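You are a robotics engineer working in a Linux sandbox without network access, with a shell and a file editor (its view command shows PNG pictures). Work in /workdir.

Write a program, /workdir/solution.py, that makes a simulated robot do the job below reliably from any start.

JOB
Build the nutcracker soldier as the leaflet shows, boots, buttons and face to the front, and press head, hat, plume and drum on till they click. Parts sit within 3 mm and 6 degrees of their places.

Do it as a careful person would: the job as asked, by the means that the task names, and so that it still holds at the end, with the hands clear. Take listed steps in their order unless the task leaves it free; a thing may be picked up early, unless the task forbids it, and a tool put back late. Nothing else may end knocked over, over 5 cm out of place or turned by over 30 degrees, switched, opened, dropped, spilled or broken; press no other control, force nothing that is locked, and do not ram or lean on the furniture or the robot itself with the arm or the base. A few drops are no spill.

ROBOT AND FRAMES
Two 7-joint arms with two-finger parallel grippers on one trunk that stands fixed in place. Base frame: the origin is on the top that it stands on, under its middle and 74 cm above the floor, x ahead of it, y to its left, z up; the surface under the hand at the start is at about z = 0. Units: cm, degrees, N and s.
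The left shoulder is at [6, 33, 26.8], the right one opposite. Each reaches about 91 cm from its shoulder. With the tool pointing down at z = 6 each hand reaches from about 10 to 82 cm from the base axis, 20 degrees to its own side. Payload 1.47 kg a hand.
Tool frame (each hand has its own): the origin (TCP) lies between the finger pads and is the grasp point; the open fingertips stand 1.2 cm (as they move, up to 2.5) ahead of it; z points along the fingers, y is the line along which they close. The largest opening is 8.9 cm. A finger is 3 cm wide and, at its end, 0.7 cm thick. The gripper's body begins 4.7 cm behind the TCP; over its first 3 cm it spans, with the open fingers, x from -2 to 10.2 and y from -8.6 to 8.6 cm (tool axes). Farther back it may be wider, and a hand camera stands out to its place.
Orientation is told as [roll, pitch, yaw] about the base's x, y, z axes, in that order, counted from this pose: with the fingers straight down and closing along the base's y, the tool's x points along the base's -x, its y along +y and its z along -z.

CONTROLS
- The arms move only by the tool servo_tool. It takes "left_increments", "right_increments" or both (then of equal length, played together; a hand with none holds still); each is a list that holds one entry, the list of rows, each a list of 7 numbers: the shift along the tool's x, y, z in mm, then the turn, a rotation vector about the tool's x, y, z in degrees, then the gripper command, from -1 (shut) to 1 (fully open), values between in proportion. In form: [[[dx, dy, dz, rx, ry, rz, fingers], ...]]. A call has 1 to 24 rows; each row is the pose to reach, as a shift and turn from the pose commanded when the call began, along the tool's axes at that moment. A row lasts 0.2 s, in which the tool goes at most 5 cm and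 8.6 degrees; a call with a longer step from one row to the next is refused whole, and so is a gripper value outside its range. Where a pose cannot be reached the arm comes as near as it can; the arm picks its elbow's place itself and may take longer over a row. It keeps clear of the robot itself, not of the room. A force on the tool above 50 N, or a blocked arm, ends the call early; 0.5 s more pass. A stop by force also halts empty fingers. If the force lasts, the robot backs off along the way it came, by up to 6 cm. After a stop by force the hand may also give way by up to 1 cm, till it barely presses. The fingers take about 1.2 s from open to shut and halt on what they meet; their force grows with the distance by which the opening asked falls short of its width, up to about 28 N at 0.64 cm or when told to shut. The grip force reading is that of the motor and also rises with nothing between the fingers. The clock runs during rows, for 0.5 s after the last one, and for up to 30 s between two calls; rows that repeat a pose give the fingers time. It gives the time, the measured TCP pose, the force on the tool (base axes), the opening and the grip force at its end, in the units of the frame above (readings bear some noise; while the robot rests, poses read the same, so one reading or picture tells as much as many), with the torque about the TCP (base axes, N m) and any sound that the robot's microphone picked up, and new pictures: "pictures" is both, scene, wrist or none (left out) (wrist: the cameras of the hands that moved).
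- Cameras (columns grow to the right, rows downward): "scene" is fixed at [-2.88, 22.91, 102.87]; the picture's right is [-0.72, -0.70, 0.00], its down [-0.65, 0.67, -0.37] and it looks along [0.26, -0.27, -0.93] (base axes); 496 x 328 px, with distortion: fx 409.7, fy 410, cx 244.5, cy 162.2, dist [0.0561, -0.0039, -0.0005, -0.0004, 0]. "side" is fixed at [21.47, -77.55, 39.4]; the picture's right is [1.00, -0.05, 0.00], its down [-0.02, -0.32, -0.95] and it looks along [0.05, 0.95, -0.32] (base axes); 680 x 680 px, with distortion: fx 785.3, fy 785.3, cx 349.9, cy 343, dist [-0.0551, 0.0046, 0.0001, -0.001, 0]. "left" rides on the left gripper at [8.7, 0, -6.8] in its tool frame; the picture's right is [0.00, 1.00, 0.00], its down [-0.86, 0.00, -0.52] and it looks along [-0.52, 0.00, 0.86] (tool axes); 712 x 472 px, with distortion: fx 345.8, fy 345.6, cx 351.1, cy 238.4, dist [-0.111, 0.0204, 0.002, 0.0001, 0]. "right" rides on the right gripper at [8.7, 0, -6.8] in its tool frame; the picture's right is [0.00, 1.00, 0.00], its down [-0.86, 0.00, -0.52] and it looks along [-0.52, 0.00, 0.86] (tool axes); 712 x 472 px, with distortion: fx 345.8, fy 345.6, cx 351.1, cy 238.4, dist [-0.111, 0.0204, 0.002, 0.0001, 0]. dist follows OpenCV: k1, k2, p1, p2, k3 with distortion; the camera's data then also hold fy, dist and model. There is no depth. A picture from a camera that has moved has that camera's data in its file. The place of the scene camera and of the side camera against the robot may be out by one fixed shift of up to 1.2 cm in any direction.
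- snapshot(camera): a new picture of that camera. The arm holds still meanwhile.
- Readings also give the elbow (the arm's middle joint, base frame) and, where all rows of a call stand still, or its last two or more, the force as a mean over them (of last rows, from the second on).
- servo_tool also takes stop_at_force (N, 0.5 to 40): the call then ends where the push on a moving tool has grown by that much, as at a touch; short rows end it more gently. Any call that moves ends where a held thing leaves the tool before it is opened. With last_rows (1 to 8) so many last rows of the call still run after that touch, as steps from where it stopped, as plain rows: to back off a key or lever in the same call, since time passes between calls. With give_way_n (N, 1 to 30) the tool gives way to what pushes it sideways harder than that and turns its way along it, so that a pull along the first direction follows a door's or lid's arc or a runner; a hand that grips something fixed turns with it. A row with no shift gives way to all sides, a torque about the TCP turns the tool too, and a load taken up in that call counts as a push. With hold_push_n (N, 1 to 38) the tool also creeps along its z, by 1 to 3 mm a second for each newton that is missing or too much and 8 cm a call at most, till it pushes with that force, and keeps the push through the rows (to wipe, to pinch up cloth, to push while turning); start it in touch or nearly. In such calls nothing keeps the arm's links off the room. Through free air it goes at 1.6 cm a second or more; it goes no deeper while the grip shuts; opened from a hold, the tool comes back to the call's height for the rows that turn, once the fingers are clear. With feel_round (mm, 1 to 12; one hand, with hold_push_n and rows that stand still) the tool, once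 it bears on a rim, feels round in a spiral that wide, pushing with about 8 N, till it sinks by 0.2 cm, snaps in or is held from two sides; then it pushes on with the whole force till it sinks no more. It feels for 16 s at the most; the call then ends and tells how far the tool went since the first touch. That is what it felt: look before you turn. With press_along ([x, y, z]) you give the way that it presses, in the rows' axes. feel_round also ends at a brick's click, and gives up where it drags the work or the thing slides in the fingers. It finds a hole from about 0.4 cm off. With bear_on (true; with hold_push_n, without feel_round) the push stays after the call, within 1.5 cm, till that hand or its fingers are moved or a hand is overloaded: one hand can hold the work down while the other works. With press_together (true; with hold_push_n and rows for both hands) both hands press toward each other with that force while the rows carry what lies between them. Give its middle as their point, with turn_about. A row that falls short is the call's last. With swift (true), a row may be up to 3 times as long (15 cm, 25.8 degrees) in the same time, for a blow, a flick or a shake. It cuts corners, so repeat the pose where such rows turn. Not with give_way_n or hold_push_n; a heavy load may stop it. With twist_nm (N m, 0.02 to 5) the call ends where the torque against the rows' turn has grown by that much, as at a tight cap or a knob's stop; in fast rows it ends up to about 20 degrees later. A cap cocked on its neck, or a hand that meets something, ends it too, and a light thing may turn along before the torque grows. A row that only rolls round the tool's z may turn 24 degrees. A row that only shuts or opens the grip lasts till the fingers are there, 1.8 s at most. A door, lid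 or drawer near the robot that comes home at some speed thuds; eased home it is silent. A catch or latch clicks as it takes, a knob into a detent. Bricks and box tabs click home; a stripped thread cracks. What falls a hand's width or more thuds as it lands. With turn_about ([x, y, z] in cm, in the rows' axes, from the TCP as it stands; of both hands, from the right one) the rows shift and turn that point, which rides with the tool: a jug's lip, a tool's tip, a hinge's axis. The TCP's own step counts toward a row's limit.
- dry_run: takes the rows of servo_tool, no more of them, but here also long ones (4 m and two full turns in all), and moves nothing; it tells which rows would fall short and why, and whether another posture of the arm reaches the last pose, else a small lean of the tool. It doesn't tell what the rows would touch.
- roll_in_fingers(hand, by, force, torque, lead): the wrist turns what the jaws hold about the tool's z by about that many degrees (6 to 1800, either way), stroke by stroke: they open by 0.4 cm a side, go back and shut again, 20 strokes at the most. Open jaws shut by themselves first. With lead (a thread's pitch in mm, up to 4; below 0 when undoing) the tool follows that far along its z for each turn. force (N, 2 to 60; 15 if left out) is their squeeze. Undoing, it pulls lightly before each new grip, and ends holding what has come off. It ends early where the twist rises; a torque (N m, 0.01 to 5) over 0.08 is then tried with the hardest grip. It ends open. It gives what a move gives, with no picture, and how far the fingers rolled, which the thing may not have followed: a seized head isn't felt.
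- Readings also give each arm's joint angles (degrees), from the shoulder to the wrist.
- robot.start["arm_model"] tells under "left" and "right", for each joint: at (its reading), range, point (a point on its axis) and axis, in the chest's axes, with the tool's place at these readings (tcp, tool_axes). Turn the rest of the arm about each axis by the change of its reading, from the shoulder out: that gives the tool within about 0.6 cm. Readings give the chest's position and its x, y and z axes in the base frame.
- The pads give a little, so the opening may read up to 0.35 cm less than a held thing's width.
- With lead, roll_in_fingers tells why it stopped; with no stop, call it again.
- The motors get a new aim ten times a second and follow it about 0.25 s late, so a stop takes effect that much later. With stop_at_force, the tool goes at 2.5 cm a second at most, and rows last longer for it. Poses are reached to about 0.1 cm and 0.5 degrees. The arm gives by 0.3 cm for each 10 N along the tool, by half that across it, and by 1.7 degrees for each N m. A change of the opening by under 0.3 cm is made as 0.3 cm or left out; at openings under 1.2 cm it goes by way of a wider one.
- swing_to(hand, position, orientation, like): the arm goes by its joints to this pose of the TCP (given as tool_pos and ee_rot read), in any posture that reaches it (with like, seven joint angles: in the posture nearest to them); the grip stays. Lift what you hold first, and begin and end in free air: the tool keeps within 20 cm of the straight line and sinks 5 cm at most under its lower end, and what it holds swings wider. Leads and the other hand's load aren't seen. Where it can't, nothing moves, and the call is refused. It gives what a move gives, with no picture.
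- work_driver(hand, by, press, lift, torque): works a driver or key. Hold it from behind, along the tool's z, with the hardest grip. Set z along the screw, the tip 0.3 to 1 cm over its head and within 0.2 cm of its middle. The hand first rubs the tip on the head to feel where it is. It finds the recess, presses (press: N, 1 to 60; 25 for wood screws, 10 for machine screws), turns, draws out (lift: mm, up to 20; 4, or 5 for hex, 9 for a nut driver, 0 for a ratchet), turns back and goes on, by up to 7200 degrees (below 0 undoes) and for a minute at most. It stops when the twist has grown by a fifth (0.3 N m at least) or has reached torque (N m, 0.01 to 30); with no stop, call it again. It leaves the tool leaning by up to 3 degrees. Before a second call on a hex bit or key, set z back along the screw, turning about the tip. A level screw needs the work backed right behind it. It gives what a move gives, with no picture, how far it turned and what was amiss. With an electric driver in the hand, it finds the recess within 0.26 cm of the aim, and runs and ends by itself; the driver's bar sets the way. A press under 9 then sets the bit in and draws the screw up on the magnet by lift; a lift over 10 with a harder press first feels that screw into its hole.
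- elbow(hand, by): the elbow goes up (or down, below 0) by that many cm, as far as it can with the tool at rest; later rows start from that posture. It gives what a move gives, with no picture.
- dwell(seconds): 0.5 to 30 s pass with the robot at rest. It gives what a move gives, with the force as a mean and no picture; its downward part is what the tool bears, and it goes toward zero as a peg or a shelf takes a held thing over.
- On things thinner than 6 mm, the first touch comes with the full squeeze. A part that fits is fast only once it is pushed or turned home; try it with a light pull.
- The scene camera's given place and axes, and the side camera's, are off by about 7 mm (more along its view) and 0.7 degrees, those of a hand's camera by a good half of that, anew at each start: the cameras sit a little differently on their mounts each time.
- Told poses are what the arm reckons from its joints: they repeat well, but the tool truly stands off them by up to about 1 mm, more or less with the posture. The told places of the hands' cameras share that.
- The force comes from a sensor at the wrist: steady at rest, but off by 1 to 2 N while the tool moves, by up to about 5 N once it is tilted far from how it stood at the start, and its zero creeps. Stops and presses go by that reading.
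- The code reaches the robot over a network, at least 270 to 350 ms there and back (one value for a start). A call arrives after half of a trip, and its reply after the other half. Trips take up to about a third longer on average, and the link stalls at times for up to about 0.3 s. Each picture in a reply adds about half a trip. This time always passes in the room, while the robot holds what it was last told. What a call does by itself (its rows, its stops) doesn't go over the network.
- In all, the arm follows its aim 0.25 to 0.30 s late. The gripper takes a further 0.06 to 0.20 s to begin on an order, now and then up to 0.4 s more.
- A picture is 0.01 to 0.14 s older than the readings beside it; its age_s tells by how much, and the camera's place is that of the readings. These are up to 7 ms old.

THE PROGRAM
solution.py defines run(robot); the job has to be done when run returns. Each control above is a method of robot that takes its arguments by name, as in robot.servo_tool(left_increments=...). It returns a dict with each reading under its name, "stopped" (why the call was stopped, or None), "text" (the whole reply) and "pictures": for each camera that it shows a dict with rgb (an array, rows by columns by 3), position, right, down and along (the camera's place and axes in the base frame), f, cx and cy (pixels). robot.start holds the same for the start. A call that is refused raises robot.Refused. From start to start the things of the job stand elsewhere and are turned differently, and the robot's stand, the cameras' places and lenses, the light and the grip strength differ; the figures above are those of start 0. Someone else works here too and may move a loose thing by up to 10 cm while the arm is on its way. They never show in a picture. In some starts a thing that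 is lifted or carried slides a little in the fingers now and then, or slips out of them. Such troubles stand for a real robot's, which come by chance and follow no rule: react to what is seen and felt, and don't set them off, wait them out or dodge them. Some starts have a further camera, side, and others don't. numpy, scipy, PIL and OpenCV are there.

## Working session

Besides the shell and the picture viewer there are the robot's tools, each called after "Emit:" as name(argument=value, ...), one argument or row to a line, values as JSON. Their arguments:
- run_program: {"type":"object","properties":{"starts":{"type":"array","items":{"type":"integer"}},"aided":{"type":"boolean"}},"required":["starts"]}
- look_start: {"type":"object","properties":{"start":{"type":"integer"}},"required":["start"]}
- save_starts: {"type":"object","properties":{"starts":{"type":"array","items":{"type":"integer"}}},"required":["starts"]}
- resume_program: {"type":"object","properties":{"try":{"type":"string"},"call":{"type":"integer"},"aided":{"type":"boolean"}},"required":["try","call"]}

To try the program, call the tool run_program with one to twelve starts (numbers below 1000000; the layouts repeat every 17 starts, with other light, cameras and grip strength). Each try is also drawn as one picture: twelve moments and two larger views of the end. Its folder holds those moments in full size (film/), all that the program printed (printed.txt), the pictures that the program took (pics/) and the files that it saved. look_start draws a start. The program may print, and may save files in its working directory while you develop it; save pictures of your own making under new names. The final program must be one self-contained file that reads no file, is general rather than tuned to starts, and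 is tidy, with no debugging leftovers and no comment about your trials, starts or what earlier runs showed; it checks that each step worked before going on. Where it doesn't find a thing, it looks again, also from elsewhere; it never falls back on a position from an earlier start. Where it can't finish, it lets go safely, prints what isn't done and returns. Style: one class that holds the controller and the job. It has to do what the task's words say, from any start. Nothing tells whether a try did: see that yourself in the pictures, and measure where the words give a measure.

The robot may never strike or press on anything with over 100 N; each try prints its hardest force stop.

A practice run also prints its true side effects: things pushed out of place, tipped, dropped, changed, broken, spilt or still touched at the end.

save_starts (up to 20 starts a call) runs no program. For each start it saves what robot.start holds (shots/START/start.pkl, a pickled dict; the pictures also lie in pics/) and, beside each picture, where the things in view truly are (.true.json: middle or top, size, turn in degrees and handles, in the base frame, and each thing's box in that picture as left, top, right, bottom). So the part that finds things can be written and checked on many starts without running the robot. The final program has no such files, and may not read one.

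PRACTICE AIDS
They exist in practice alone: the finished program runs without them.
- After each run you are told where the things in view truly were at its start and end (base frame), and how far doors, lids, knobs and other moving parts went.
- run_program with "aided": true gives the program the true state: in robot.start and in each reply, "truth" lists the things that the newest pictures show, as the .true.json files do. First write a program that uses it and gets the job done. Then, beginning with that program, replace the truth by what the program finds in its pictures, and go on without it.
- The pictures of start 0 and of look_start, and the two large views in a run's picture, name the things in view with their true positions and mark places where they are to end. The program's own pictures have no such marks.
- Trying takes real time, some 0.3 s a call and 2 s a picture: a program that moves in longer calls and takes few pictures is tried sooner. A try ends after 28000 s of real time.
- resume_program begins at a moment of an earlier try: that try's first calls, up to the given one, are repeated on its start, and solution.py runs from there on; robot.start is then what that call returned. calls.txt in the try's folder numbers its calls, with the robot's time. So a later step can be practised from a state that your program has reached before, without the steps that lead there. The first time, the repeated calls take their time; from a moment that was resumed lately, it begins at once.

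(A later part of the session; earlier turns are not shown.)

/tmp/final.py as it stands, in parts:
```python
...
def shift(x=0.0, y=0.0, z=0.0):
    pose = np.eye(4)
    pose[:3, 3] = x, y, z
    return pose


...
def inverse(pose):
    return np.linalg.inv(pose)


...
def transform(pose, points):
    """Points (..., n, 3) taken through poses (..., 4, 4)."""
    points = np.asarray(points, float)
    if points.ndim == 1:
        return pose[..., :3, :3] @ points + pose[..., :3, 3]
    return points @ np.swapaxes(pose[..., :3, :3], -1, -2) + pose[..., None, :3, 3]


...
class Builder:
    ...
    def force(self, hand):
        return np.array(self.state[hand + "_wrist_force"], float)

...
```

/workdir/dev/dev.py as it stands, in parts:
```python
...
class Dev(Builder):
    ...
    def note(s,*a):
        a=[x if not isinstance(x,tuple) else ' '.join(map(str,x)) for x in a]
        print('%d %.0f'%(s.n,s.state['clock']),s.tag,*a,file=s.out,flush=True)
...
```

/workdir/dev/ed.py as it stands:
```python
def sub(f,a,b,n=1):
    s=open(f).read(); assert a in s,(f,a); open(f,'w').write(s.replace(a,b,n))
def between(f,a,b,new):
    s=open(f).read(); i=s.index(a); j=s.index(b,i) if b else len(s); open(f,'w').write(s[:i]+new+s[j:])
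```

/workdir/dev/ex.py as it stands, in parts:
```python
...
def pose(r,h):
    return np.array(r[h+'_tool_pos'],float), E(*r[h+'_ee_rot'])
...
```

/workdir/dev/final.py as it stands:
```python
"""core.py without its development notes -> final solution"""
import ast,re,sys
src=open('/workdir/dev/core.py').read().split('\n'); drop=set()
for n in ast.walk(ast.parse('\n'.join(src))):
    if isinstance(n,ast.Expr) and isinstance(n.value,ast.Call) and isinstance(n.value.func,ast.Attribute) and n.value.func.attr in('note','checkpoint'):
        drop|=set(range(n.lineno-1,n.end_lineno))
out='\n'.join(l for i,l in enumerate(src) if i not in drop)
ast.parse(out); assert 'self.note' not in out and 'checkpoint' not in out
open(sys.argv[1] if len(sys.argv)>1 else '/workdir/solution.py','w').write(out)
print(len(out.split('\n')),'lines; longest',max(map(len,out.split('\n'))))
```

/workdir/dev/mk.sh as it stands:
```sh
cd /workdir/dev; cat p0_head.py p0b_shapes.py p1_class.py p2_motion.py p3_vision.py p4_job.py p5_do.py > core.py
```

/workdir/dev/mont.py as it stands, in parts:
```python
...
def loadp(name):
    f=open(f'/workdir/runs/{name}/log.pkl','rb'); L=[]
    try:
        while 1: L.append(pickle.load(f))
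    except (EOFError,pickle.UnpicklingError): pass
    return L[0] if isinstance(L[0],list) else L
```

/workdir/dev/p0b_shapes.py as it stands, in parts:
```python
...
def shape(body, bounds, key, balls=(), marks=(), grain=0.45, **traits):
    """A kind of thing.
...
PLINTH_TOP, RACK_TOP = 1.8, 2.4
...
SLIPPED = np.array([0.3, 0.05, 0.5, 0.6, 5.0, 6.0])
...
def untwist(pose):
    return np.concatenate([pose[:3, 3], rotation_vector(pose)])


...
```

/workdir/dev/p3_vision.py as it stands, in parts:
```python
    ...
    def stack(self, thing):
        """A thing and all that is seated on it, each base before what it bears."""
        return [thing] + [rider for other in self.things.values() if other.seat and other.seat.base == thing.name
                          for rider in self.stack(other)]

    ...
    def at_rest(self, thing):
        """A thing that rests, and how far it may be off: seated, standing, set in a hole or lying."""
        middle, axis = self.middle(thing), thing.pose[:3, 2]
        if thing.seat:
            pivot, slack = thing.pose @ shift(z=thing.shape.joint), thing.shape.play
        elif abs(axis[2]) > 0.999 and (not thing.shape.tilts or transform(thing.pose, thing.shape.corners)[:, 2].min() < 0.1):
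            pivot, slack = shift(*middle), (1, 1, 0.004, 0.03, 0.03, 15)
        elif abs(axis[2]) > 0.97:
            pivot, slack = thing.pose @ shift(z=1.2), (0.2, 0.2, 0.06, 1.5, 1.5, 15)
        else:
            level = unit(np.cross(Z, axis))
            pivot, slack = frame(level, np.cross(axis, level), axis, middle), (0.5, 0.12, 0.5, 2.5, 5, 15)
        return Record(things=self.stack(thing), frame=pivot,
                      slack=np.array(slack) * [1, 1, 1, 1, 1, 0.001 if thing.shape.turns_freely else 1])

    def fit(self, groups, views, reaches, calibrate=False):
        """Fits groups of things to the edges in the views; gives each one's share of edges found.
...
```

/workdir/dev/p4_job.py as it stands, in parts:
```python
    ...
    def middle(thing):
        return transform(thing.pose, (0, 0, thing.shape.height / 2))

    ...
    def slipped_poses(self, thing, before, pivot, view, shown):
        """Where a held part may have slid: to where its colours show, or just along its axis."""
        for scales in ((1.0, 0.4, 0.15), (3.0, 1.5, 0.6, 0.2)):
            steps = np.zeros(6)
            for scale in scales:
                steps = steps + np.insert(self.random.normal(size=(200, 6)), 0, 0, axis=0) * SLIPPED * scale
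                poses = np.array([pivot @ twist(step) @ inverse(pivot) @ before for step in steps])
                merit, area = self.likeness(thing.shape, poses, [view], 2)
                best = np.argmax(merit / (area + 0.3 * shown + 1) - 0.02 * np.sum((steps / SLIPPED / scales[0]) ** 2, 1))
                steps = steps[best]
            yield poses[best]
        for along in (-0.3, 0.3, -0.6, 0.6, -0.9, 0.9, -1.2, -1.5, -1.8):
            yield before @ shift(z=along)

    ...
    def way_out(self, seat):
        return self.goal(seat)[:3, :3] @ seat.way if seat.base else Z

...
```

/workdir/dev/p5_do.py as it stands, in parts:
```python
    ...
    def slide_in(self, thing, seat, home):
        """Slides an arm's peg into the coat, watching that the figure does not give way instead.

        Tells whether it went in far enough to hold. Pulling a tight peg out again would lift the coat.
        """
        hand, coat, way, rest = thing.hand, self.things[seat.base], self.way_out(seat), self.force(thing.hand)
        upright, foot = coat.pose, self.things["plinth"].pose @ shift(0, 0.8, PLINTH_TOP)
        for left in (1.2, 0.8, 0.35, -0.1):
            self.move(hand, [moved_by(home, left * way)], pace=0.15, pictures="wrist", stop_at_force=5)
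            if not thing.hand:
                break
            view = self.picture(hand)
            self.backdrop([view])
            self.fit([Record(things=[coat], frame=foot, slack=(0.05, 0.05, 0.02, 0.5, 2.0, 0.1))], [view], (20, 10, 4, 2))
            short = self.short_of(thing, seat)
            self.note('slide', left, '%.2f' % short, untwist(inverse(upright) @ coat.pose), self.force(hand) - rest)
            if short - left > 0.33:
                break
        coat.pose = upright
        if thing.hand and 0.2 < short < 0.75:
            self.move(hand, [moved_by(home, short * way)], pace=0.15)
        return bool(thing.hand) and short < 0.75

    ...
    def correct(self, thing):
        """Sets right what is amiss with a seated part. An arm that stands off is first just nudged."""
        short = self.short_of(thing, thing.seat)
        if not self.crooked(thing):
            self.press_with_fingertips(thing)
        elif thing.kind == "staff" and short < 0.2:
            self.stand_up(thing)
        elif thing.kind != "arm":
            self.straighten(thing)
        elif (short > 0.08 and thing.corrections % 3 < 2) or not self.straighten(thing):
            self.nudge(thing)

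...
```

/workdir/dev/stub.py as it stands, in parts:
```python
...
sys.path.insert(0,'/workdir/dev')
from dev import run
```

```bash
cd /workdir/dev; python - <<'EOF'
from ed import *
sub('p5_do.py','elif (short > 0.08 and thing.corrections % 3 < 2) or not','elif (0.08 < short < 0.85 and thing.corrections % 3 < 2) or not')
sub('p5_do.py','An arm that stands off is first just nudged.','An arm that stands a little off is first just nudged.')
EOF
sh mk.sh; python final.py /tmp/f.py; python - <<'EOF'
import ast,re,collections
src=open('/tmp/f.py').read(); T=ast.parse(src)
words=collections.Counter(re.findall(r'[A-Za-z_]\w*',src))
names=[n.name for n in ast.walk(T) if isinstance(n,(ast.FunctionDef,ast.ClassDef))]+[t.id for n in T.body if isinstance(n,ast.Assign) for x in n.targets for t in ast.walk(x) if isinstance(t,ast.Name)]+[a.asname or a.name for n in T.body if isinstance(n,(ast.Import,ast.ImportFrom)) for a in n.names]
print('unused',[n for n in names if words[n]<2])
for f in ast.walk(T):
    if isinstance(f,ast.FunctionDef):
        st={n.id for n in ast.walk(f) if isinstance(n,ast.Name) and isinstance(n.ctx,ast.Store)}|{a.arg for a in f.args.args}
        ld={n.id for n in ast.walk(f) if isinstance(n,ast.Name) and isinstance(n.ctx,ast.Load)}
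        if st-ld-{'_','self'}: print(f.name,st-ld-{'_','self'})
for i,l in enumerate(src.split('\n')):
    if len(l)>120: print(i+1,len(l),l.strip()[:100])
print([n.name for n in T.body if isinstance(n,ast.ClassDef)])
EOF
sed -n 1,98p p0_head.py; cat p1_class.py
```

```text
2384 lines; longest 126
unused ['run', '__init__']
exposed {'row'}
slide_in {'rest'}
1375 126 elif abs(axis[2]) > 0.999 and (not thing.shape.tilts or transform(thing.pose, thing.shape.corners)[:
1660 121 best = np.argmax(merit / (area + 0.3 * shown + 1) - 0.02 * np.sum((steps / SLIPPED / scales[0]) ** 2
1674 124 shares = [self.fit([Record(things=self.stack(thing), frame=base.pose, slack=(give, give, 0.004, 0.02
1973 122 self.fit([Record(things=[coat], frame=foot, slack=(0.05, 0.05, 0.02, 0.5, 2.0, 0.1))], [view], (20, 
['Builder']
"""Builds the nutcracker soldier with two arms.

Lengths are in cm and angles in degrees. Poses are 4 x 4 matrices in the base frame. In a
part's own frame z runs up its axis from its lowest point and its front faces -y.
"""
from itertools import product
from types import SimpleNamespace as Record

import cv2
import numpy as np
from scipy import ndimage
from scipy.spatial import ConvexHull
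from scipy.spatial.distance import cdist
from scipy.spatial.transform import Rotation

HANDS = ("left", "right")
OTHER = {"left": "right", "right": "left"}
X, Y, Z = np.eye(3)
TOOL_DOWN = np.diag([-1.0, 1.0, -1.0, 1.0])
FULL_OPENING = 8.9
TRAVEL_FLOOR = 30.0  # a hand and its load swing above this height
HAND_MARGIN = 0.7    # room wanted round the body of a hand
ARM_MARGIN = 1.5     # room wanted round the links of an arm
SELF_MARGIN = 1.6    # the robot keeps its hands about this far from its stand
MARGINAL = 20.0      # the cost of a path that is only good enough when a plan has no other
PARKED = np.array([80.0, -6.0, -135.0, 38.0, 0.0, 135.0, 0.0])  # joints: high up on the arm's own side
TABLE_MIDDLE, TABLE_HALF = np.array([27.0, 8.0]), np.array([33.0, 48.0])

# Paints. ROOM is any dull colour, ANY is any colour at all, and the last two are patterns.
TABLE, GREEN, RED, BLUE, BLACK, WHITE, GOLD, WOOD, SKIN, HOLE, ROOM, ANY, BUSY, BRUSHES = range(14)

# A paint's colour as logarithms against the table's: lightness, red/green and blue/green.
# Then its spread in lightness, in depth of colour and in hue.
COLOURS = np.array([[-0.03, 0.002, -0.003, 0.20, 0.04, 0.025], [-0.38, -0.45, -0.30, 0.32, 0.17, 0.05],
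                    [-0.60, 0.95, 0.04, 0.34, 0.25, 0.07], [-0.65, -0.21, 0.31, 0.27, 0.16, 0.06],
                    [-0.95, 0.00, 0.035, 0.34, 0.07, 0.05], [0.33, 0.012, -0.03, 0.27, 0.045, 0.03],
                    [-0.40, 0.22, -0.68, 0.38, 0.19, 0.06], [0.10, 0.13, -0.23, 0.32, 0.05, 0.035],
                    [0.00, 0.19, -0.20, 0.36, 0.07, 0.045], [-1.20, 0.00, -0.01, 0.30, 0.30, 0.30]])


# ---------------------------------------------------------------------------- geometry

def shift(x=0.0, y=0.0, z=0.0):
    pose = np.eye(4)
    pose[:3, 3] = x, y, z
    return pose


def turn(axis, degrees):
    pose = np.eye(4)
    pose[:3, :3] = cv2.Rodrigues(np.asarray(axis, float) * np.radians(degrees))[0]
    return pose


def frame(x_axis, y_axis, z_axis, origin):
    pose = np.eye(4)
    pose[:3] = np.column_stack([x_axis, y_axis, z_axis, origin])
    return pose


def inverse(pose):
    return np.linalg.inv(pose)


def unit(v):
    v = np.asarray(v, float)
    return v / np.maximum(np.linalg.norm(v, axis=-1, keepdims=True), 1e-9)


def transform(pose, points):
    """Points (..., n, 3) taken through poses (..., 4, 4)."""
    points = np.asarray(points, float)
    if points.ndim == 1:
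        return pose[..., :3, :3] @ points + pose[..., :3, 3]
    return points @ np.swapaxes(pose[..., :3, :3], -1, -2) + pose[..., None, :3, 3]


def rotation_vector(pose):
    """The turn of poses (..., 4, 4) as rotation vectors in degrees."""
    flat = Rotation.from_matrix(pose[..., :3, :3].reshape(-1, 3, 3)).as_rotvec(degrees=True)
    return flat.reshape(pose.shape[:-2] + (3,))


def gap(a, b):
    """Distance and angle between poses."""
    step = inverse(a) @ b
    return (np.linalg.norm(step[..., :3, 3], axis=-1),
            np.linalg.norm(rotation_vector(step), axis=-1))


def angle_between(u, v):
    return np.degrees(np.arccos(np.clip(np.sum(unit(u) * unit(v), -1), -1, 1)))


def wrap(degrees):
    return (degrees + 180.0) % 360.0 - 180.0


class Builder:
    """The controller of both arms, and the job."""

    def __init__(self, robot):
        self.robot = robot
        self.state = robot.start
        self.arms = {hand: self.read_arm(hand) for hand in HANDS}
        self.asked = {hand: FULL_OPENING for hand in HANDS}
        self.aim = {hand: self.tool(hand) for hand in HANDS}
        self.landings = {hand: 1 for hand in HANDS}
        self.mount = {hand: CAMERA_MOUNT for hand in HANDS}
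        self.random = np.random.default_rng(0)
        self.snaps = 0
        self.failures = []
        self.dropped = []
        self.cramped = []
        self.things = {name: Record(name=name, kind=name.split()[-1], shape=SHAPES[name.split()[-1]], pose=None,
                                    views=[], lost=False, studied=False, hand=None, grip=None, taken=None,
                                    gape=GAPE, gripped=0.0, seat=None, clicked=False, fault=0.0, corrections=0)
                       for name in THINGS}
```

```bash
cd /workdir/dev; cat > /tmp/e6.py <<'EOF'
from ed import *
S,V,J,D='p0b_shapes.py','p3_vision.py','p4_job.py','p5_do.py'
sub(V,'''        middle, axis = self.middle(thing), thing.pose[:3, 2]
        if thing.seat:''','''        middle, axis = self.middle(thing), thing.pose[:3, 2]
        lowest = transform(thing.pose, thing.shape.corners)[:, 2].min()
        if thing.seat:''')
sub(V,'(not thing.shape.tilts or transform(thing.pose, thing.shape.corners)[:, 2].min() < 0.1):','(not thing.shape.tilts or lowest < 0.1):')
sub(J,'''                best = np.argmax(merit / (area + 0.3 * shown + 1) - 0.02 * np.sum((steps / SLIPPED / scales[0]) ** 2, 1))
''','''                doubt = 0.02 * np.sum((steps / SLIPPED / scales[0]) ** 2, 1)
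                best = np.argmax(merit / (area + 0.3 * shown + 1) - doubt)
''')
between(J,'        shares = [self.fit([Record(things=self.stack(thing), frame=base.pose','''        self.note('base\'''','''        shares = []
        for thing, give, reaches in ((self.things["plinth"], 0.2, (8, 4)), (base, 0.05, (4, 2))):
            group = Record(things=self.stack(thing), frame=base.pose, slack=(give, give, 0.004, 0.02, 0.02, 0.02))
            shares += self.fit([group], [view], reaches)
''')
sub(D,'''        hand, coat, way, rest = thing.hand, self.things[seat.base], self.way_out(seat), self.force(thing.hand)
        upright, foot = coat.pose, self.things["plinth"].pose @ shift(0, 0.8, PLINTH_TOP)
''','''        hand, coat, way = thing.hand, self.things[seat.base], self.way_out(seat)
        upright, foot = coat.pose, self.things["plinth"].pose @ shift(0, 0.8, PLINTH_TOP)
        leaning = Record(things=[coat], frame=foot, slack=(0.05, 0.05, 0.02, 0.5, 2.0, 0.1))
''')
sub(D,'''self.fit([Record(things=[coat], frame=foot, slack=(0.05, 0.05, 0.02, 0.5, 2.0, 0.1))], [view], (20, 10, 4, 2))''','self.fit([leaning], [view], (20, 10, 4, 2))')
sub(D,', untwist(inverse(upright) @ coat.pose), self.force(hand) - rest)',', untwist(inverse(upright) @ coat.pose), self.force(hand))')
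EOF
PYTHONPATH=. python /tmp/e6.py; sh mk.sh; python final.py /tmp/f.py; sed 's/from dev import run/from e11 import run/' stub.py > ../solution.py; python -c "import e11"; sh bak.sh
```

```text
2388 lines; longest 120
```

Emit:
run_program(
  starts=[113,114,115,116,117,118,119,1013,1014,1015],
  aided=true,
)

```text
start 113: the program ran to its end; ended at 2073 s after 644 calls; force stops 0; side effects: none; picture: runs/032_start113/film.png
truly, at the start (base frame, cm): nutcracker plinth middle [37.8, 7.6, 1.6], turned 8.0 degrees; booted leg middle [20.6, 44.2, 1.0], turned -176.0 degrees; booted leg middle [19.1, 21.4, 1.1], turned -167.0 degrees; soldier coat middle [41.3, 21.6, 3.9], turned 24.0 degrees; soldier arm middle [25.1, 50.5, 3.7], turned -143.0 degrees; soldier arm middle [14.3, 24.8, 3.7], turned -147.0 degrees; gilt staff middle [39.9, 30.2, 8.3], turned -90.0 degrees; soldier head middle [24.1, -18.0, 1.9], turned 114.0 degrees; soldier hat middle [26.0, -5.2, 1.9], turned 45.0 degrees; hat plume middle [39.7, 36.1, 3.2], turned -90.0 degrees; toy drum middle [34.3, -16.7, 1.4], turned -162.0 degrees; art brush middle [39.0, 58.2, 12.6], turned -72.0 degrees; art brush middle [40.0, 58.8, 12.6], turned -40.0 degrees; art brush middle [40.5, 60.5, 12.6], turned 8.0 degrees; art brush middle [39.8, 61.5, 12.5], turned 5.0 degrees; tall glass middle [38.3, 60.1, 7.5], turned -90.0 degrees
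truly, at the end (base frame, cm): nutcracker plinth middle [37.4, 7.6, 1.6], turned 9.0 degrees; booted leg middle [36.1, 7.7, 5.3], turned 8.0 degrees; booted leg middle [38.6, 8.1, 5.3], turned 7.0 degrees; soldier coat middle [37.2, 8.4, 12.7], turned 7.0 degrees; soldier arm middle [40.0, 8.7, 11.6], turned 9.0 degrees; soldier arm middle [34.6, 8.0, 11.6], turned -173.0 degrees; gilt staff middle [32.0, 5.6, 8.2], turned 129.0 degrees; soldier head middle [37.3, 8.1, 17.8], turned 8.0 degrees; soldier hat middle [37.2, 8.4, 20.9], turned 142.0 degrees; hat plume middle [37.2, 8.4, 23.6], turned 82.0 degrees; toy drum middle [42.0, 5.5, 3.2], turned -109.0 degrees
The soldier is built.
real 1944 cpu 283 mem 287

start 114: the program ran to its end; ended at 963 s after 335 calls; force stops 0; side effects: none; picture: runs/032_start114/film.png
truly, at the start (base frame, cm): nutcracker plinth middle [38.0, -0.9, 1.6], turned 2.0 degrees; booted leg middle [30.1, 18.5, 2.8], turned 41.0 degrees; booted leg middle [52.9, 33.1, 4.8], turned 140.0 degrees; soldier coat middle [21.5, -7.9, 3.9], turned -105.0 degrees; soldier arm middle [21.3, 34.7, 3.7], turned -50.0 degrees; soldier arm middle [46.2, 11.4, 3.7], turned 32.0 degrees; gilt staff middle [43.7, 24.1, 8.3], turned -90.0 degrees; soldier head middle [17.4, -16.4, 2.6], turned -105.0 degrees; soldier hat middle [45.2, -12.6, 1.9], turned -88.0 degrees; hat plume middle [43.5, 30.0, 3.2], turned -90.0 degrees; toy drum middle [26.6, -20.9, 1.4], turned -83.0 degrees; nutcracker leaflet middle [63.1, 8.0, 13.3], turned -93.0 degrees; drying rack middle [36.5, 27.0, 1.2], turned -90.0 degrees; art brush middle [44.0, 53.2, 12.6], turned -72.0 degrees; wood stain tin middle [41.5, -44.0, 5.9], turned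 -105.0 degrees; art brush middle [45.0, 53.8, 12.6], turned -40.0 degrees
truly, at the end (base frame, cm): nutcracker plinth middle [38.1, -0.9, 1.6], turned 2.0 degrees; booted leg middle [39.3, -0.6, 5.3], turned 1.0 degrees; booted leg middle [36.8, -0.7, 5.3], turned 2.0 degrees; soldier coat middle [38.1, -0.2, 12.7], turned 2.0 degrees; soldier arm middle [40.8, -0.1, 11.6], turned 4.0 degrees; soldier arm middle [35.4, -0.2, 11.6], turned -178.0 degrees; gilt staff middle [32.5, -2.3, 8.2], turned 165.0 degrees; soldier head middle [38.1, -0.4, 17.8], turned 2.0 degrees; soldier hat middle [38.1, -0.2, 20.9], turned 93.0 degrees; hat plume middle [38.1, -0.2, 23.6], turned 16.0 degrees; toy drum middle [42.5, -3.6, 3.2], turned -171.0 degrees
The soldier is built.
real 1012 cpu 87 mem 244

start 115: the program ran to its end; ended at 973 s after 334 calls; force stops 0; side effects: none; picture: runs/032_start115/film.png
truly, at the start (base frame, cm): nutcracker plinth middle [18.6, 8.8, 1.6], turned 1.0 degrees; booted leg middle [32.1, 42.8, 3.3], turned 31.0 degrees; booted leg middle [37.4, 25.4, 4.8], turned 71.0 degrees; soldier coat middle [42.5, -21.6, 3.9], turned -164.0 degrees; soldier arm middle [43.4, 38.2, 3.7], turned -71.0 degrees; soldier arm middle [22.7, 20.8, 3.7], turned -75.0 degrees; gilt staff middle [33.7, 34.1, 8.3], turned -90.0 degrees; soldier head middle [22.4, -17.0, 1.9], turned 100.0 degrees; soldier hat middle [18.3, -4.4, 1.9], turned -90.0 degrees; hat plume middle [33.5, 39.9, 3.2], turned -91.0 degrees; toy drum middle [18.0, -11.5, 1.4], turned -57.0 degrees; nutcracker leaflet middle [51.6, 6.3, 13.3], turned -92.0 degrees; art brush middle [34.0, 63.2, 12.6], turned -72.0 degrees; art brush middle [35.0,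 63.8, 12.6], turned -40.0 degrees; art brush middle [35.5, 65.5, 12.6], turned 8.0 degrees; art brush middle [34.8, 66.5, 12.5], turned 5.0 degrees
truly, at the end (base frame, cm): nutcracker plinth middle [18.6, 8.6, 1.6], turned 1.0 degrees; booted leg middle [19.8, 8.9, 5.3], turned 2.0 degrees; booted leg middle [17.3, 8.8, 5.3], turned 2.0 degrees; soldier coat middle [18.6, 9.4, 12.7], turned 1.0 degrees; soldier arm middle [21.2, 9.5, 11.6], turned 3.0 degrees; soldier arm middle [15.8, 9.4, 11.6], turned -179.0 degrees; gilt staff middle [12.8, 7.6, 8.2], turned 179.0 degrees; soldier head middle [18.6, 9.1, 17.8], turned 2.0 degrees; soldier hat middle [18.6, 9.4, 20.9], turned 47.0 degrees; hat plume middle [18.6, 9.4, 23.6], turned -178.0 degrees; toy drum middle [22.9, 5.9, 3.2], turned -70.0 degrees
Not done: staff
real 1058 cpu 97 mem 218

start 116: the program ran to its end; ended at 991 s after 325 calls; force stops 0; side effects: none; picture: runs/032_start116/film.png
truly, at the start (base frame, cm): nutcracker plinth middle [35.3, 14.5, 1.6], turned 93.0 degrees; booted leg middle [53.7, 33.4, 1.1], turned -3.0 degrees; booted leg middle [24.4, 32.6, 4.8], turned 16.0 degrees; soldier coat middle [31.1, -22.8, 3.9], turned -101.0 degrees; soldier arm middle [19.9, 12.3, 3.7], turned -112.0 degrees; soldier arm middle [48.0, 22.3, 3.7], turned 29.0 degrees; gilt staff middle [35.7, 35.7, 8.3], turned -100.0 degrees; soldier head middle [30.7, -11.3, 1.9], turned -165.0 degrees; soldier hat middle [48.0, 4.4, 1.9], turned -155.0 degrees; hat plume middle [36.6, 41.6, 3.2], turned -100.0 degrees; toy drum middle [46.9, -13.6, 1.4], turned -107.0 degrees; nutcracker leaflet middle [65.4, 10.7, 13.3], turned -90.0 degrees; art brush middle [44.0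, 63.2, 12.6], turned -72.0 degrees; art brush middle [45.0, 63.8, 12.6], turned -40.0 degrees; art brush middle [45.5, 65.5, 12.6], turned 8.0 degrees; art brush middle [44.8, 66.5, 12.5], turned 5.0 degrees
truly, at the end (base frame, cm): nutcracker plinth middle [35.2, 14.5, 1.6], turned 94.0 degrees; booted leg middle [35.0, 13.2, 5.3], turned 94.0 degrees; booted leg middle [34.9, 15.7, 5.3], turned 94.0 degrees; soldier coat middle [34.4, 14.4, 12.7], turned 93.0 degrees; soldier arm middle [34.2, 17.1, 11.6], turned 95.0 degrees; soldier arm middle [34.6, 11.7, 11.6], turned -86.0 degrees; gilt staff middle [36.8, 9.0, 8.2], turned -146.0 degrees; soldier head middle [34.7, 14.5, 17.8], turned 94.0 degrees; soldier hat middle [34.4, 14.4, 20.9], turned -60.0 degrees; hat plume middle [34.4, 14.4, 23.6], turned -73.0 degrees; toy drum middle [37.7, 19.0, 3.2], turned 76.0 degrees
The soldier is built.
real 1121 cpu 134 mem 302

start 117: the program ran to its end; ended at 918 s after 278 calls; force stops 0; side effects: none; picture: runs/032_start117/film.png
truly, at the start (base frame, cm): nutcracker plinth middle [44.2, 13.6, 1.6], turned 70.0 degrees; booted leg middle [15.2, 44.2, 1.1], turned -100.0 degrees; booted leg middle [34.3, 49.0, 4.8], turned 25.0 degrees; soldier coat middle [12.2, -0.4, 3.9], turned 75.0 degrees; soldier arm middle [28.7, 16.2, 3.7], turned 5.0 degrees; soldier arm middle [50.6, 25.9, 3.7], turned 162.0 degrees; gilt staff middle [48.8, 35.8, 8.3], turned -98.0 degrees; soldier head middle [31.1, -12.7, 1.9], turned -13.0 degrees; soldier hat middle [48.2, -4.2, 1.9], turned 110.0 degrees; hat plume middle [49.5, 41.7, 3.2], turned -98.0 degrees; toy drum middle [39.1, -10.7, 1.4], turned -60.0 degrees; art brush middle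 [44.0, 63.2, 12.6], turned -72.0 degrees; art brush middle [45.0, 63.8, 12.6], turned -40.0 degrees; art brush middle [45.5, 65.5, 12.6], turned 8.0 degrees; drying rack middle [42.2, 39.7, 1.2], turned -98.0 degrees; art brush middle [44.8, 66.5, 12.5], turned 5.0 degrees
truly, at the end (base frame, cm): nutcracker plinth middle [44.0, 13.5, 1.6], turned 70.0 degrees; booted leg middle [43.4, 12.4, 5.3], turned 70.0 degrees; booted leg middle [44.2, 14.8, 5.3], turned 70.0 degrees; soldier coat middle [43.3, 13.8, 12.7], turned 70.0 degrees; soldier arm middle [42.4, 11.3, 11.6], turned -112.0 degrees; soldier arm middle [44.2, 16.3, 11.6], turned 71.0 degrees; gilt staff middle [48.9, 35.8, 8.3], turned -98.0 degrees; soldier head middle [44.2, 14.8, 18.4], turned 81.0 degrees; soldier hat middle [48.2, -4.2, 1.9], turned 110.0 degrees; hat plume middle [49.7, 41.7, 3.2], turned -98.0 degrees; toy drum middle [39.1, -10.7, 1.4], turned -60.0 degrees
Not done: staff, plume, hat, drum, head
real 903 cpu 86 mem 294

start 118: the program ran to its end; ended at 1053 s after 353 calls; force stops 0; side effects: none; picture: runs/032_start118/film.png
truly, at the start (base frame, cm): nutcracker plinth middle [20.3, -2.7, 1.6], turned 157.0 degrees; booted leg middle [19.6, 13.9, 1.0], turned -1.0 degrees; booted leg middle [35.7, 35.7, 1.0], turned 161.0 degrees; soldier coat middle [11.7, 12.1, 3.9], turned -93.0 degrees; soldier arm middle [5.0, 14.3, 3.7], turned -119.0 degrees; soldier arm middle [48.1, 31.7, 3.7], turned 125.0 degrees; gilt staff middle [34.1, 21.1, 8.3], turned -98.0 degrees; soldier head middle [24.5, -14.8, 2.6], turned -125.0 degrees; soldier hat middle [35.3, -10.9, 1.9], turned -75.0 degrees; hat plume middle [34.8, 27.0, 3.2], turned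 -98.0 degrees; toy drum middle [19.5, -22.2, 1.4], turned -113.0 degrees; nutcracker leaflet middle [52.2, 5.2, 13.3], turned -84.0 degrees; drying rack middle [27.4, 24.9, 1.2], turned -98.0 degrees; art brush middle [34.0, 53.2, 12.6], turned -72.0 degrees; wood stain tin middle [31.5, -44.0, 5.9], turned -105.0 degrees; art brush middle [35.0, 53.8, 12.6], turned -40.0 degrees
truly, at the end (base frame, cm): nutcracker plinth middle [20.3, -2.7, 1.6], turned 158.0 degrees; booted leg middle [19.1, -2.5, 5.3], turned 157.0 degrees; booted leg middle [21.4, -3.4, 5.3], turned 157.0 degrees; soldier coat middle [20.0, -3.5, 12.7], turned 158.0 degrees; soldier arm middle [17.6, -2.4, 11.6], turned 158.0 degrees; soldier arm middle [22.5, -4.4, 11.6], turned -24.0 degrees; gilt staff middle [26.0, -3.8, 8.2], turned 139.0 degrees; soldier head middle [20.1, -3.2, 17.8], turned 157.0 degrees; soldier hat middle [20.0, -3.5, 20.9], turned -98.0 degrees; hat plume middle [20.0, -3.5, 23.6], turned 173.0 degrees; toy drum middle [17.4, 1.5, 3.2], turned -75.0 degrees
The soldier is built.
real 1170 cpu 133 mem 298

start 119: the program ran to its end; ended at 1229 s after 404 calls; force stops 0; side effects: none; picture: runs/032_start119/film.png
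truly, at the start (base frame, cm): nutcracker plinth middle [27.9, 0.7, 1.6], turned -99.0 degrees; booted leg middle [27.8, 38.4, 1.1], turned 180.0 degrees; booted leg middle [21.4, 11.7, 4.8], turned -87.0 degrees; soldier coat middle [13.2, -0.2, 3.9], turned -19.0 degrees; soldier arm middle [4.2, 7.6, 3.7], turned 60.0 degrees; soldier arm middle [20.4, 35.2, 0.7], turned -81.0 degrees; gilt staff middle [28.7, 19.1, 8.3], turned -90.0 degrees; soldier head middle [18.4, -24.3, 2.6], turned -114.0 degrees; soldier hat middle [13.3, -13.8, 1.9], turned -120.0 degrees; hat plume middle [28.5, 25.0, 3.2], turned -90.0 degrees; toy drum middle [35.1, -27.6, 1.4], turned -72.0 degrees; nutcracker leaflet middle [50.3, 3.5, 13.3], turned -91.0 degrees; art brush middle [29.0, 48.2, 12.6], turned -72.0 degrees; art brush middle [30.0, 48.8, 12.6], turned -40.0 degrees; drying rack middle [21.5, 22.0, 1.2], turned -90.0 degrees; art brush middle [30.5, 50.5, 12.6], turned 8.0 degrees
truly, at the end (base frame, cm): nutcracker plinth middle [28.0, 0.7, 1.6], turned -98.0 degrees; booted leg middle [28.0, -0.6, 5.3], turned -99.0 degrees; booted leg middle [28.4, 1.9, 5.3], turned -99.0 degrees; soldier coat middle [28.8, 0.6, 12.7], turned -99.0 degrees; soldier arm middle [29.1, 3.3, 11.6], turned 81.0 degrees; soldier arm middle [28.4, -2.1, 11.6], turned -100.0 degrees; gilt staff middle [27.6, 6.4, 8.2], turned 35.0 degrees; soldier head middle [28.5, 0.6, 17.8], turned -99.0 degrees; soldier hat middle [28.8, 0.6, 20.9], turned -128.0 degrees; hat plume middle [28.8, 0.6, 23.6], turned -23.0 degrees; toy drum middle [24.6, -3.2, 3.2], turned 9.0 degrees
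The soldier is built.
real 1346 cpu 180 mem 280

start 1013: the program ran to its end; ended at 2108 s after 752 calls; force stops 0; side effects: none; picture: runs/032_start1013/film.png
truly, at the start (base frame, cm): nutcracker plinth middle [27.0, 8.0, 1.6], turned -110.0 degrees; booted leg middle [36.8, 47.7, 1.1], turned 154.0 degrees; booted leg middle [25.6, 24.3, 4.8], turned -32.0 degrees; soldier coat middle [14.5, 1.6, 3.9], turned -159.0 degrees; soldier arm middle [5.6, 22.0, 3.7], turned -87.0 degrees; soldier arm middle [7.8, 15.2, 3.7], turned -139.0 degrees; gilt staff middle [31.5, 29.5, 8.3], turned -86.0 degrees; soldier head middle [7.6, -17.7, 1.9], turned -180.0 degrees; soldier hat middle [30.9, -8.4, 1.9], turned -109.0 degrees; hat plume middle [30.9, 35.3, 3.2], turned -86.0 degrees; toy drum middle [31.3, -19.8, 1.4], turned -73.0 degrees; art brush middle [30.0, 58.8, 12.6], turned -40.0 degrees; art brush middle [29.0, 58.2, 12.6], turned -72.0 degrees; art brush middle [30.5, 60.5, 12.6], turned 8.0 degrees; art brush middle [29.8, 61.5, 12.5], turned 5.0 degrees; nutcracker leaflet middle [50.0, 10.2, 13.3], turned -92.0 degrees
truly, at the end (base frame, cm): nutcracker plinth middle [27.0, 8.2, 1.6], turned -110.0 degrees; booted leg middle [26.8, 6.9, 5.3], turned -110.0 degrees; booted leg middle [27.7, 9.3, 5.3], turned -110.0 degrees; soldier coat middle [27.8, 7.9, 12.7], turned -110.0 degrees; soldier arm middle [28.6, 10.4, 11.6], turned 71.0 degrees; soldier arm middle [26.8, 5.4, 11.6], turned -109.0 degrees; gilt staff middle [27.8, 13.9, 8.2], turned -67.0 degrees; soldier head middle [27.5, 8.0, 17.8], turned -110.0 degrees; soldier hat middle [27.8, 7.9, 20.9], turned -159.0 degrees; hat plume middle [27.8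, 7.9, 23.6], turned -171.0 degrees; toy drum middle [22.9, 5.1, 3.2], turned 116.0 degrees
Not done: plume
real 2123 cpu 277 mem 306

start 1014: the program ran to its end; ended at 2209 s after 555 calls; force stops 0; side effects: none; picture: runs/032_start1014/film.png
truly, at the start (base frame, cm): nutcracker plinth middle [37.8, 7.6, 1.6], turned 8.0 degrees; booted leg middle [20.6, 44.2, 1.0], turned -176.0 degrees; booted leg middle [19.1, 21.4, 1.1], turned -167.0 degrees; soldier coat middle [41.3, 21.6, 3.9], turned 24.0 degrees; soldier arm middle [25.1, 50.5, 3.7], turned -143.0 degrees; soldier arm middle [14.3, 24.8, 3.7], turned -147.0 degrees; gilt staff middle [39.9, 30.2, 8.3], turned -90.0 degrees; soldier head middle [24.1, -18.0, 1.9], turned 114.0 degrees; soldier hat middle [26.0, -5.2, 1.9], turned 45.0 degrees; hat plume middle [39.7, 36.1, 3.2], turned -90.0 degrees; toy drum middle [34.3, -16.7, 1.4], turned -162.0 degrees; nutcracker leaflet middle [58.4, -1.9, 13.3], turned -93.0 degrees; drying rack middle [32.7, 33.0, 1.2], turned -90.0 degrees; art brush middle [39.0, 58.2, 12.6], turned -72.0 degrees; art brush middle [40.0, 58.8, 12.6], turned -40.0 degrees; art brush middle [40.5, 60.5, 12.6], turned 8.0 degrees
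truly, at the end (base frame, cm): nutcracker plinth middle [37.8, 7.6, 1.6], turned 8.0 degrees; booted leg middle [36.5, 7.7, 5.3], turned 9.0 degrees; booted leg middle [39.0, 8.1, 5.3], turned 8.0 degrees; soldier coat middle [37.7, 8.4, 12.7], turned 9.0 degrees; soldier arm middle [35.7, 53.8, 0.7], turned 97.0 degrees; soldier arm middle [35.1, 8.0, 11.6], turned -171.0 degrees; gilt staff middle [39.8, 30.5, 8.3], turned -90.0 degrees; soldier head middle [24.1, -18.0, 1.9], turned 114.0 degrees; soldier hat middle [26.0, -5.2, 1.9], turned 45.0 degrees; hat plume middle [39.7, 36.1, 3.2], turned -90.0 degrees; toy drum middle [34.3, -16.7, 1.4], turned -162.0 degrees
Not done: staff, plume, hat, drum, head, other arm
real 2096 cpu 525 mem 296

start 1015: the program ran to its end; ended at 2072 s after 570 calls; force stops 0; side effects: none; picture: runs/032_start1015/film.png
truly, at the start (base frame, cm): nutcracker plinth middle [38.0, -0.9, 1.6], turned 2.0 degrees; booted leg middle [30.1, 18.5, 2.8], turned 41.0 degrees; booted leg middle [52.9, 33.1, 4.8], turned 140.0 degrees; soldier coat middle [21.5, -7.9, 3.9], turned -105.0 degrees; soldier arm middle [21.3, 34.7, 3.7], turned -50.0 degrees; soldier arm middle [46.2, 11.4, 3.7], turned 32.0 degrees; gilt staff middle [43.7, 24.1, 8.3], turned -90.0 degrees; soldier head middle [17.4, -16.4, 2.6], turned -105.0 degrees; soldier hat middle [45.2, -12.6, 1.9], turned -88.0 degrees; hat plume middle [43.5, 30.0, 3.2], turned -90.0 degrees; toy drum middle [26.6, -20.9, 1.4], turned -83.0 degrees; drying rack middle [36.5, 27.0, 1.2], turned -90.0 degrees; art brush middle [44.0, 53.2, 12.6], turned -72.0 degrees; art brush middle [45.0, 53.8, 12.6], turned -40.0 degrees; art brush middle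 [45.5, 55.5, 12.6], turned 8.0 degrees; art brush middle [44.8, 56.5, 12.5], turned 5.0 degrees
truly, at the end (base frame, cm): nutcracker plinth middle [38.1, -0.9, 1.6], turned 2.0 degrees; booted leg middle [39.4, -0.6, 5.3], turned 2.0 degrees; booted leg middle [36.9, -0.7, 5.3], turned 3.0 degrees; soldier coat middle [38.1, -0.1, 12.7], turned 3.0 degrees; soldier arm middle [35.5, -0.3, 11.6], turned -179.0 degrees; soldier arm middle [40.8, 0.1, 11.6], turned 3.0 degrees; gilt staff middle [32.6, -2.3, 8.2], turned 48.0 degrees; soldier head middle [38.1, -0.4, 17.8], turned 3.0 degrees; soldier hat middle [38.1, -0.1, 20.9], turned -99.0 degrees; hat plume middle [38.1, -0.1, 23.6], turned -102.0 degrees; toy drum middle [42.5, -3.6, 3.2], turned 19.0 degrees
The soldier is built.
real 1931 cpu 397 mem 400
```

```bash
cd /workdir/dev; python res.py 032 | cut -c1-260; grep -E " head " ../runs/032_start117/notes.txt | sed 's/  */ /g' | cut -c1-140 | tail -70
```

```text
032_start1013 n752 t2108 {'DROPPED': 1, 'recover': 10, 'put failed': 3, 'gone': 2, 'REFUSED': 9, 'snap': 8} 
032_start1014 n555 t2209 {'DROPPED': 3, 'recover': 22, 'put failed': 3, 'REFUSED': 2, 'thud': 3} arm[-5.3 -0.  -0. ] y-179 t0; head[-17.1 -24.  -15.8] y106 t90; hat[-13.5 -11.8 -19. ] y0 t0; plume[  5.8  27.2 -20.3] y0 t0; staff[10.8 23.6  0.1] y0 t3; drum[-11
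032_start1015 n570 t2072 {'DROPPED': 3, 'recover': 15, 'put failed': 3, 'gone': 1, 'thud': 2, 'snap': 7} arm[ 0.1 -0.1 -0. ] y-1 t2
032_start113 n644 t2073 {'SLID': 1, 'DROPPED': 2, 'recover': 13, 'put failed': 4, 'gone': 1, 'REFUSED': 3, 'thud': 1, 'snap': 8} leg[0. 0. 0.] y-2 t0; coat[-0.1  0.   0. ] y-2 t0; arm[ 0.1 -0.1 -0. ] y0 t3; arm[-0.1  0.  -0. ] y-2 t2
032_start114 n335 t963 {'recover': 1, 'snap': 8} arm[ 0.1 -0.1 -0. ] y2 t2
032_start115 n334 t973 {'SLID': 2, 'recover': 2, 'snap': 7} arm[-0.   0.1 -0. ] y2 t1; arm[-0.1  0.  -0. ] y0 t3; staff[-0.2  0.3 -0. ] y0 t3
032_start116 n325 t991 {'recover': 2, 'snap': 8} arm[-0.1 -0.  -0. ] y0 t3
032_start117 n278 t917 {'SLID': 2, 'recover': 2, 'gone': 1} arm[ 0. -0. -0.] y-2 t1; head[ 1.3 -0.3  0.6] y11 t31; hat[-15.2 -10.8 -19. ] y0 t0; plume[ 28.4   3.5 -20.3] y0 t0; staff[28.2  4.2  0.1] y0 t0; drum[-28.7  -0.9  -1.8] y0 t0
032_start118 n353 t1052 {'recover': 2, 'REFUSED': 1, 'snap': 8} arm[-0.  -0.1 -0. ] y0 t2; arm[-0. -0. -0.] y-2 t3
032_start119 n404 t1228 {'recover': 4, 'snap': 7} arm[ 0.1 -0.  -0. ] y-2 t2; arm[-0.1 -0.1 -0. ] y-1 t2
162 508 head plan 1.6 left coat 3.4 [ 1.16 0.78 3.09 31.17 -101.49 23.92]
165 519 head inspect 0.01 0.2 []
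169 528 head grip [-0.01 0.01 -0. 0.11 0.03 0.93]
169 528 head firm 0.92 97 [-0. -0. -0. 0. -0. 0.06]
170 534 head firm 0.32 -24 [-0.02 -0.01 0.02 -0.09 -0.02 -0.04]
170 534 head SLID 0.96 101 [-0.29 -0.19 -0.48 3.12 -4.89 -0.85]
170 534 head base [0.96 0.96]
170 534 head line True [-0.31 -0.11 3.53 3.01 -4.95 -0.85] [ 0. -0. 0. 0. 0. 0.]
171 536 head firm 0.97 96 [ 0. 0. -0. 0. -0.05 -0.04]
171 536 head base [0.83 0.85]
171 536 head line True [ 0.04 0.01 1.65 -0.24 0.28 -0.26] [ 0. 0. -0. 0. -0.05 -0.04]
172 539 head STOP touch
172 539 head in [ 0.91 -0.08 -0.22 -0.25 0.37 0.07] 0.95
173 540 head STOP touch
173 540 head home 0.87
177 553 head audit coat 0.67 [-0.01 -0.02 0.02] t 0.2 s 0.2 0.11
177 553 head gone head 0.2987012987012987
177 553 head recover ['head']
182 575 head refind head False [60.5 24.17 2.56] 0
188 600 head closely head False 3 [43.31 13.82 17.76] 0
200 644 head refind head False [-6.97 65.02 2.39] 118
208 667 head closely head False 2 [43.23 13.7 17.8 ] 1
214 692 head refind head False [60.35 17.37 2.56] 0
220 714 head closely head False 3 [43.23 13.61 17.79] 1
232 758 head refind head False [-7.47 65.66 2.25] 93
243 792 head closely head False 3 [-10.89 60.12 3.28] 30
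247 810 head refind head False [60.57 19.78 2.56] 0
253 832 head closely head False 3 [43.27 13.9 17.75] 0
265 877 head refind head False [-7.32 65.04 2.28] 94
275 909 head closely head False 3 [-11.59 57.17 3.03] 18
275 909 head still lost ['head']
```

```bash
cd /workdir/dev; export OMP_NUM_THREADS=1 OPENBLAS_NUM_THREADS=1; H=150 python rp.py 032_start117 head 169 170 171 177; python - <<'EOF'
from rp import *
L=loadp('032_start117')
for t,r in L[1:]:
    if 168<=r['n']<=178:
        q=[(q['centre'],q['yaw'],q['tilt']) for q in r.get('truth') or [] if 'head' in q['name'] or 'coat' in q['name']]
        print(r['n'],r['args'][0],r.get('left_tool_pos'),r.get('left_ee_rot'),r.get('left_wrist_force'),r.get('left_opening'),q)
EOF
```

```text
168 servo_tool [30.6, -13.32, 3.55] [0.0, -14.9, 76.8] [-0.8, -0.2, 0.1] 4.13 [([43.3, 13.8, 12.7], 70.0, 0), ([31.0, -12.7, 1.9], -13.0, 90)]
169 servo_tool [30.67, -13.27, 7.52] [0.0, -14.9, 76.8] [-0.5, -0.6, -0.3] 4.13 [([43.3, 13.8, 12.7], 70.0, 0), ([31.1, -12.7, 5.9], -13.0, 90)]
170 servo_tool [42.85, 15.14, 22.42] [-1.5, 75.0, 101.9] [-0.6, -0.2, -0.2] 4.13 [([43.3, 13.8, 12.7], 70.0, 0), ([43.6, 13.0, 21.2], 69.0, 6)]
171 servo_tool [42.77, 15.84, 20.33] [-1.1, 81.2, 102.9] [-0.7, -0.3, -0.7] 4.13 [([43.3, 13.8, 12.7], 70.0, 0), ([43.5, 13.7, 19.4], 70.0, 0)]
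172 servo_tool [42.83, 15.87, 19.63] [-1.0, 81.2, 103.0] [-0.7, 0.0, 0.7] 4.13 [([43.3, 13.8, 12.7], 70.0, 0), ([43.6, 13.7, 18.7], 70.0, 0)]
173 servo_tool [42.85, 15.86, 19.55] [-1.0, 81.2, 103.0] [-0.9, -0.2, 0.7] 4.13 [([43.3, 13.8, 12.7], 70.0, 1), ([43.6, 13.7, 18.6], 70.0, 0)]
174 servo_tool [42.85, 15.86, 19.55] [-1.0, 81.2, 103.0] [-0.6, -0.4, -0.4] 5.4 [([43.3, 13.8, 12.7], 70.0, 0), ([44.0, 13.7, 18.7], 71.0, 11)]
175 servo_tool [41.34, 21.58, 20.49] [-1.0, 81.2, 103.0] [-0.5, -0.4, -0.3] 5.4 [([43.3, 13.8, 12.7], 70.0, 0), ([44.2, 14.8, 18.4], 81.0, 31)]
176 servo_tool [48.11, 9.39, 29.19] [0.1, -31.7, 135.5] [-0.8, -0.3, 0.2] 5.4 [([43.3, 13.8, 12.7], 70.0, 0), ([44.2, 14.8, 18.4], 81.0, 31)]
177 servo_tool [49.74, 14.67, 29.2] [-0.1, -31.5, -174.9] [-0.8, -0.6, -0.4] 5.4 [([43.3, 13.8, 12.7], 70.0, 0), ([44.2, 14.8, 18.4], 81.0, 31)]
178 servo_tool [41.0, 8.32, 24.28] [0.3, -11.5, 63.7] [-0.7, -0.5, -0.1] 5.4 [([43.3, 13.8, 12.7], 70.0, 0), ([44.2, 14.8, 18.4], 81.0, 31)]
```

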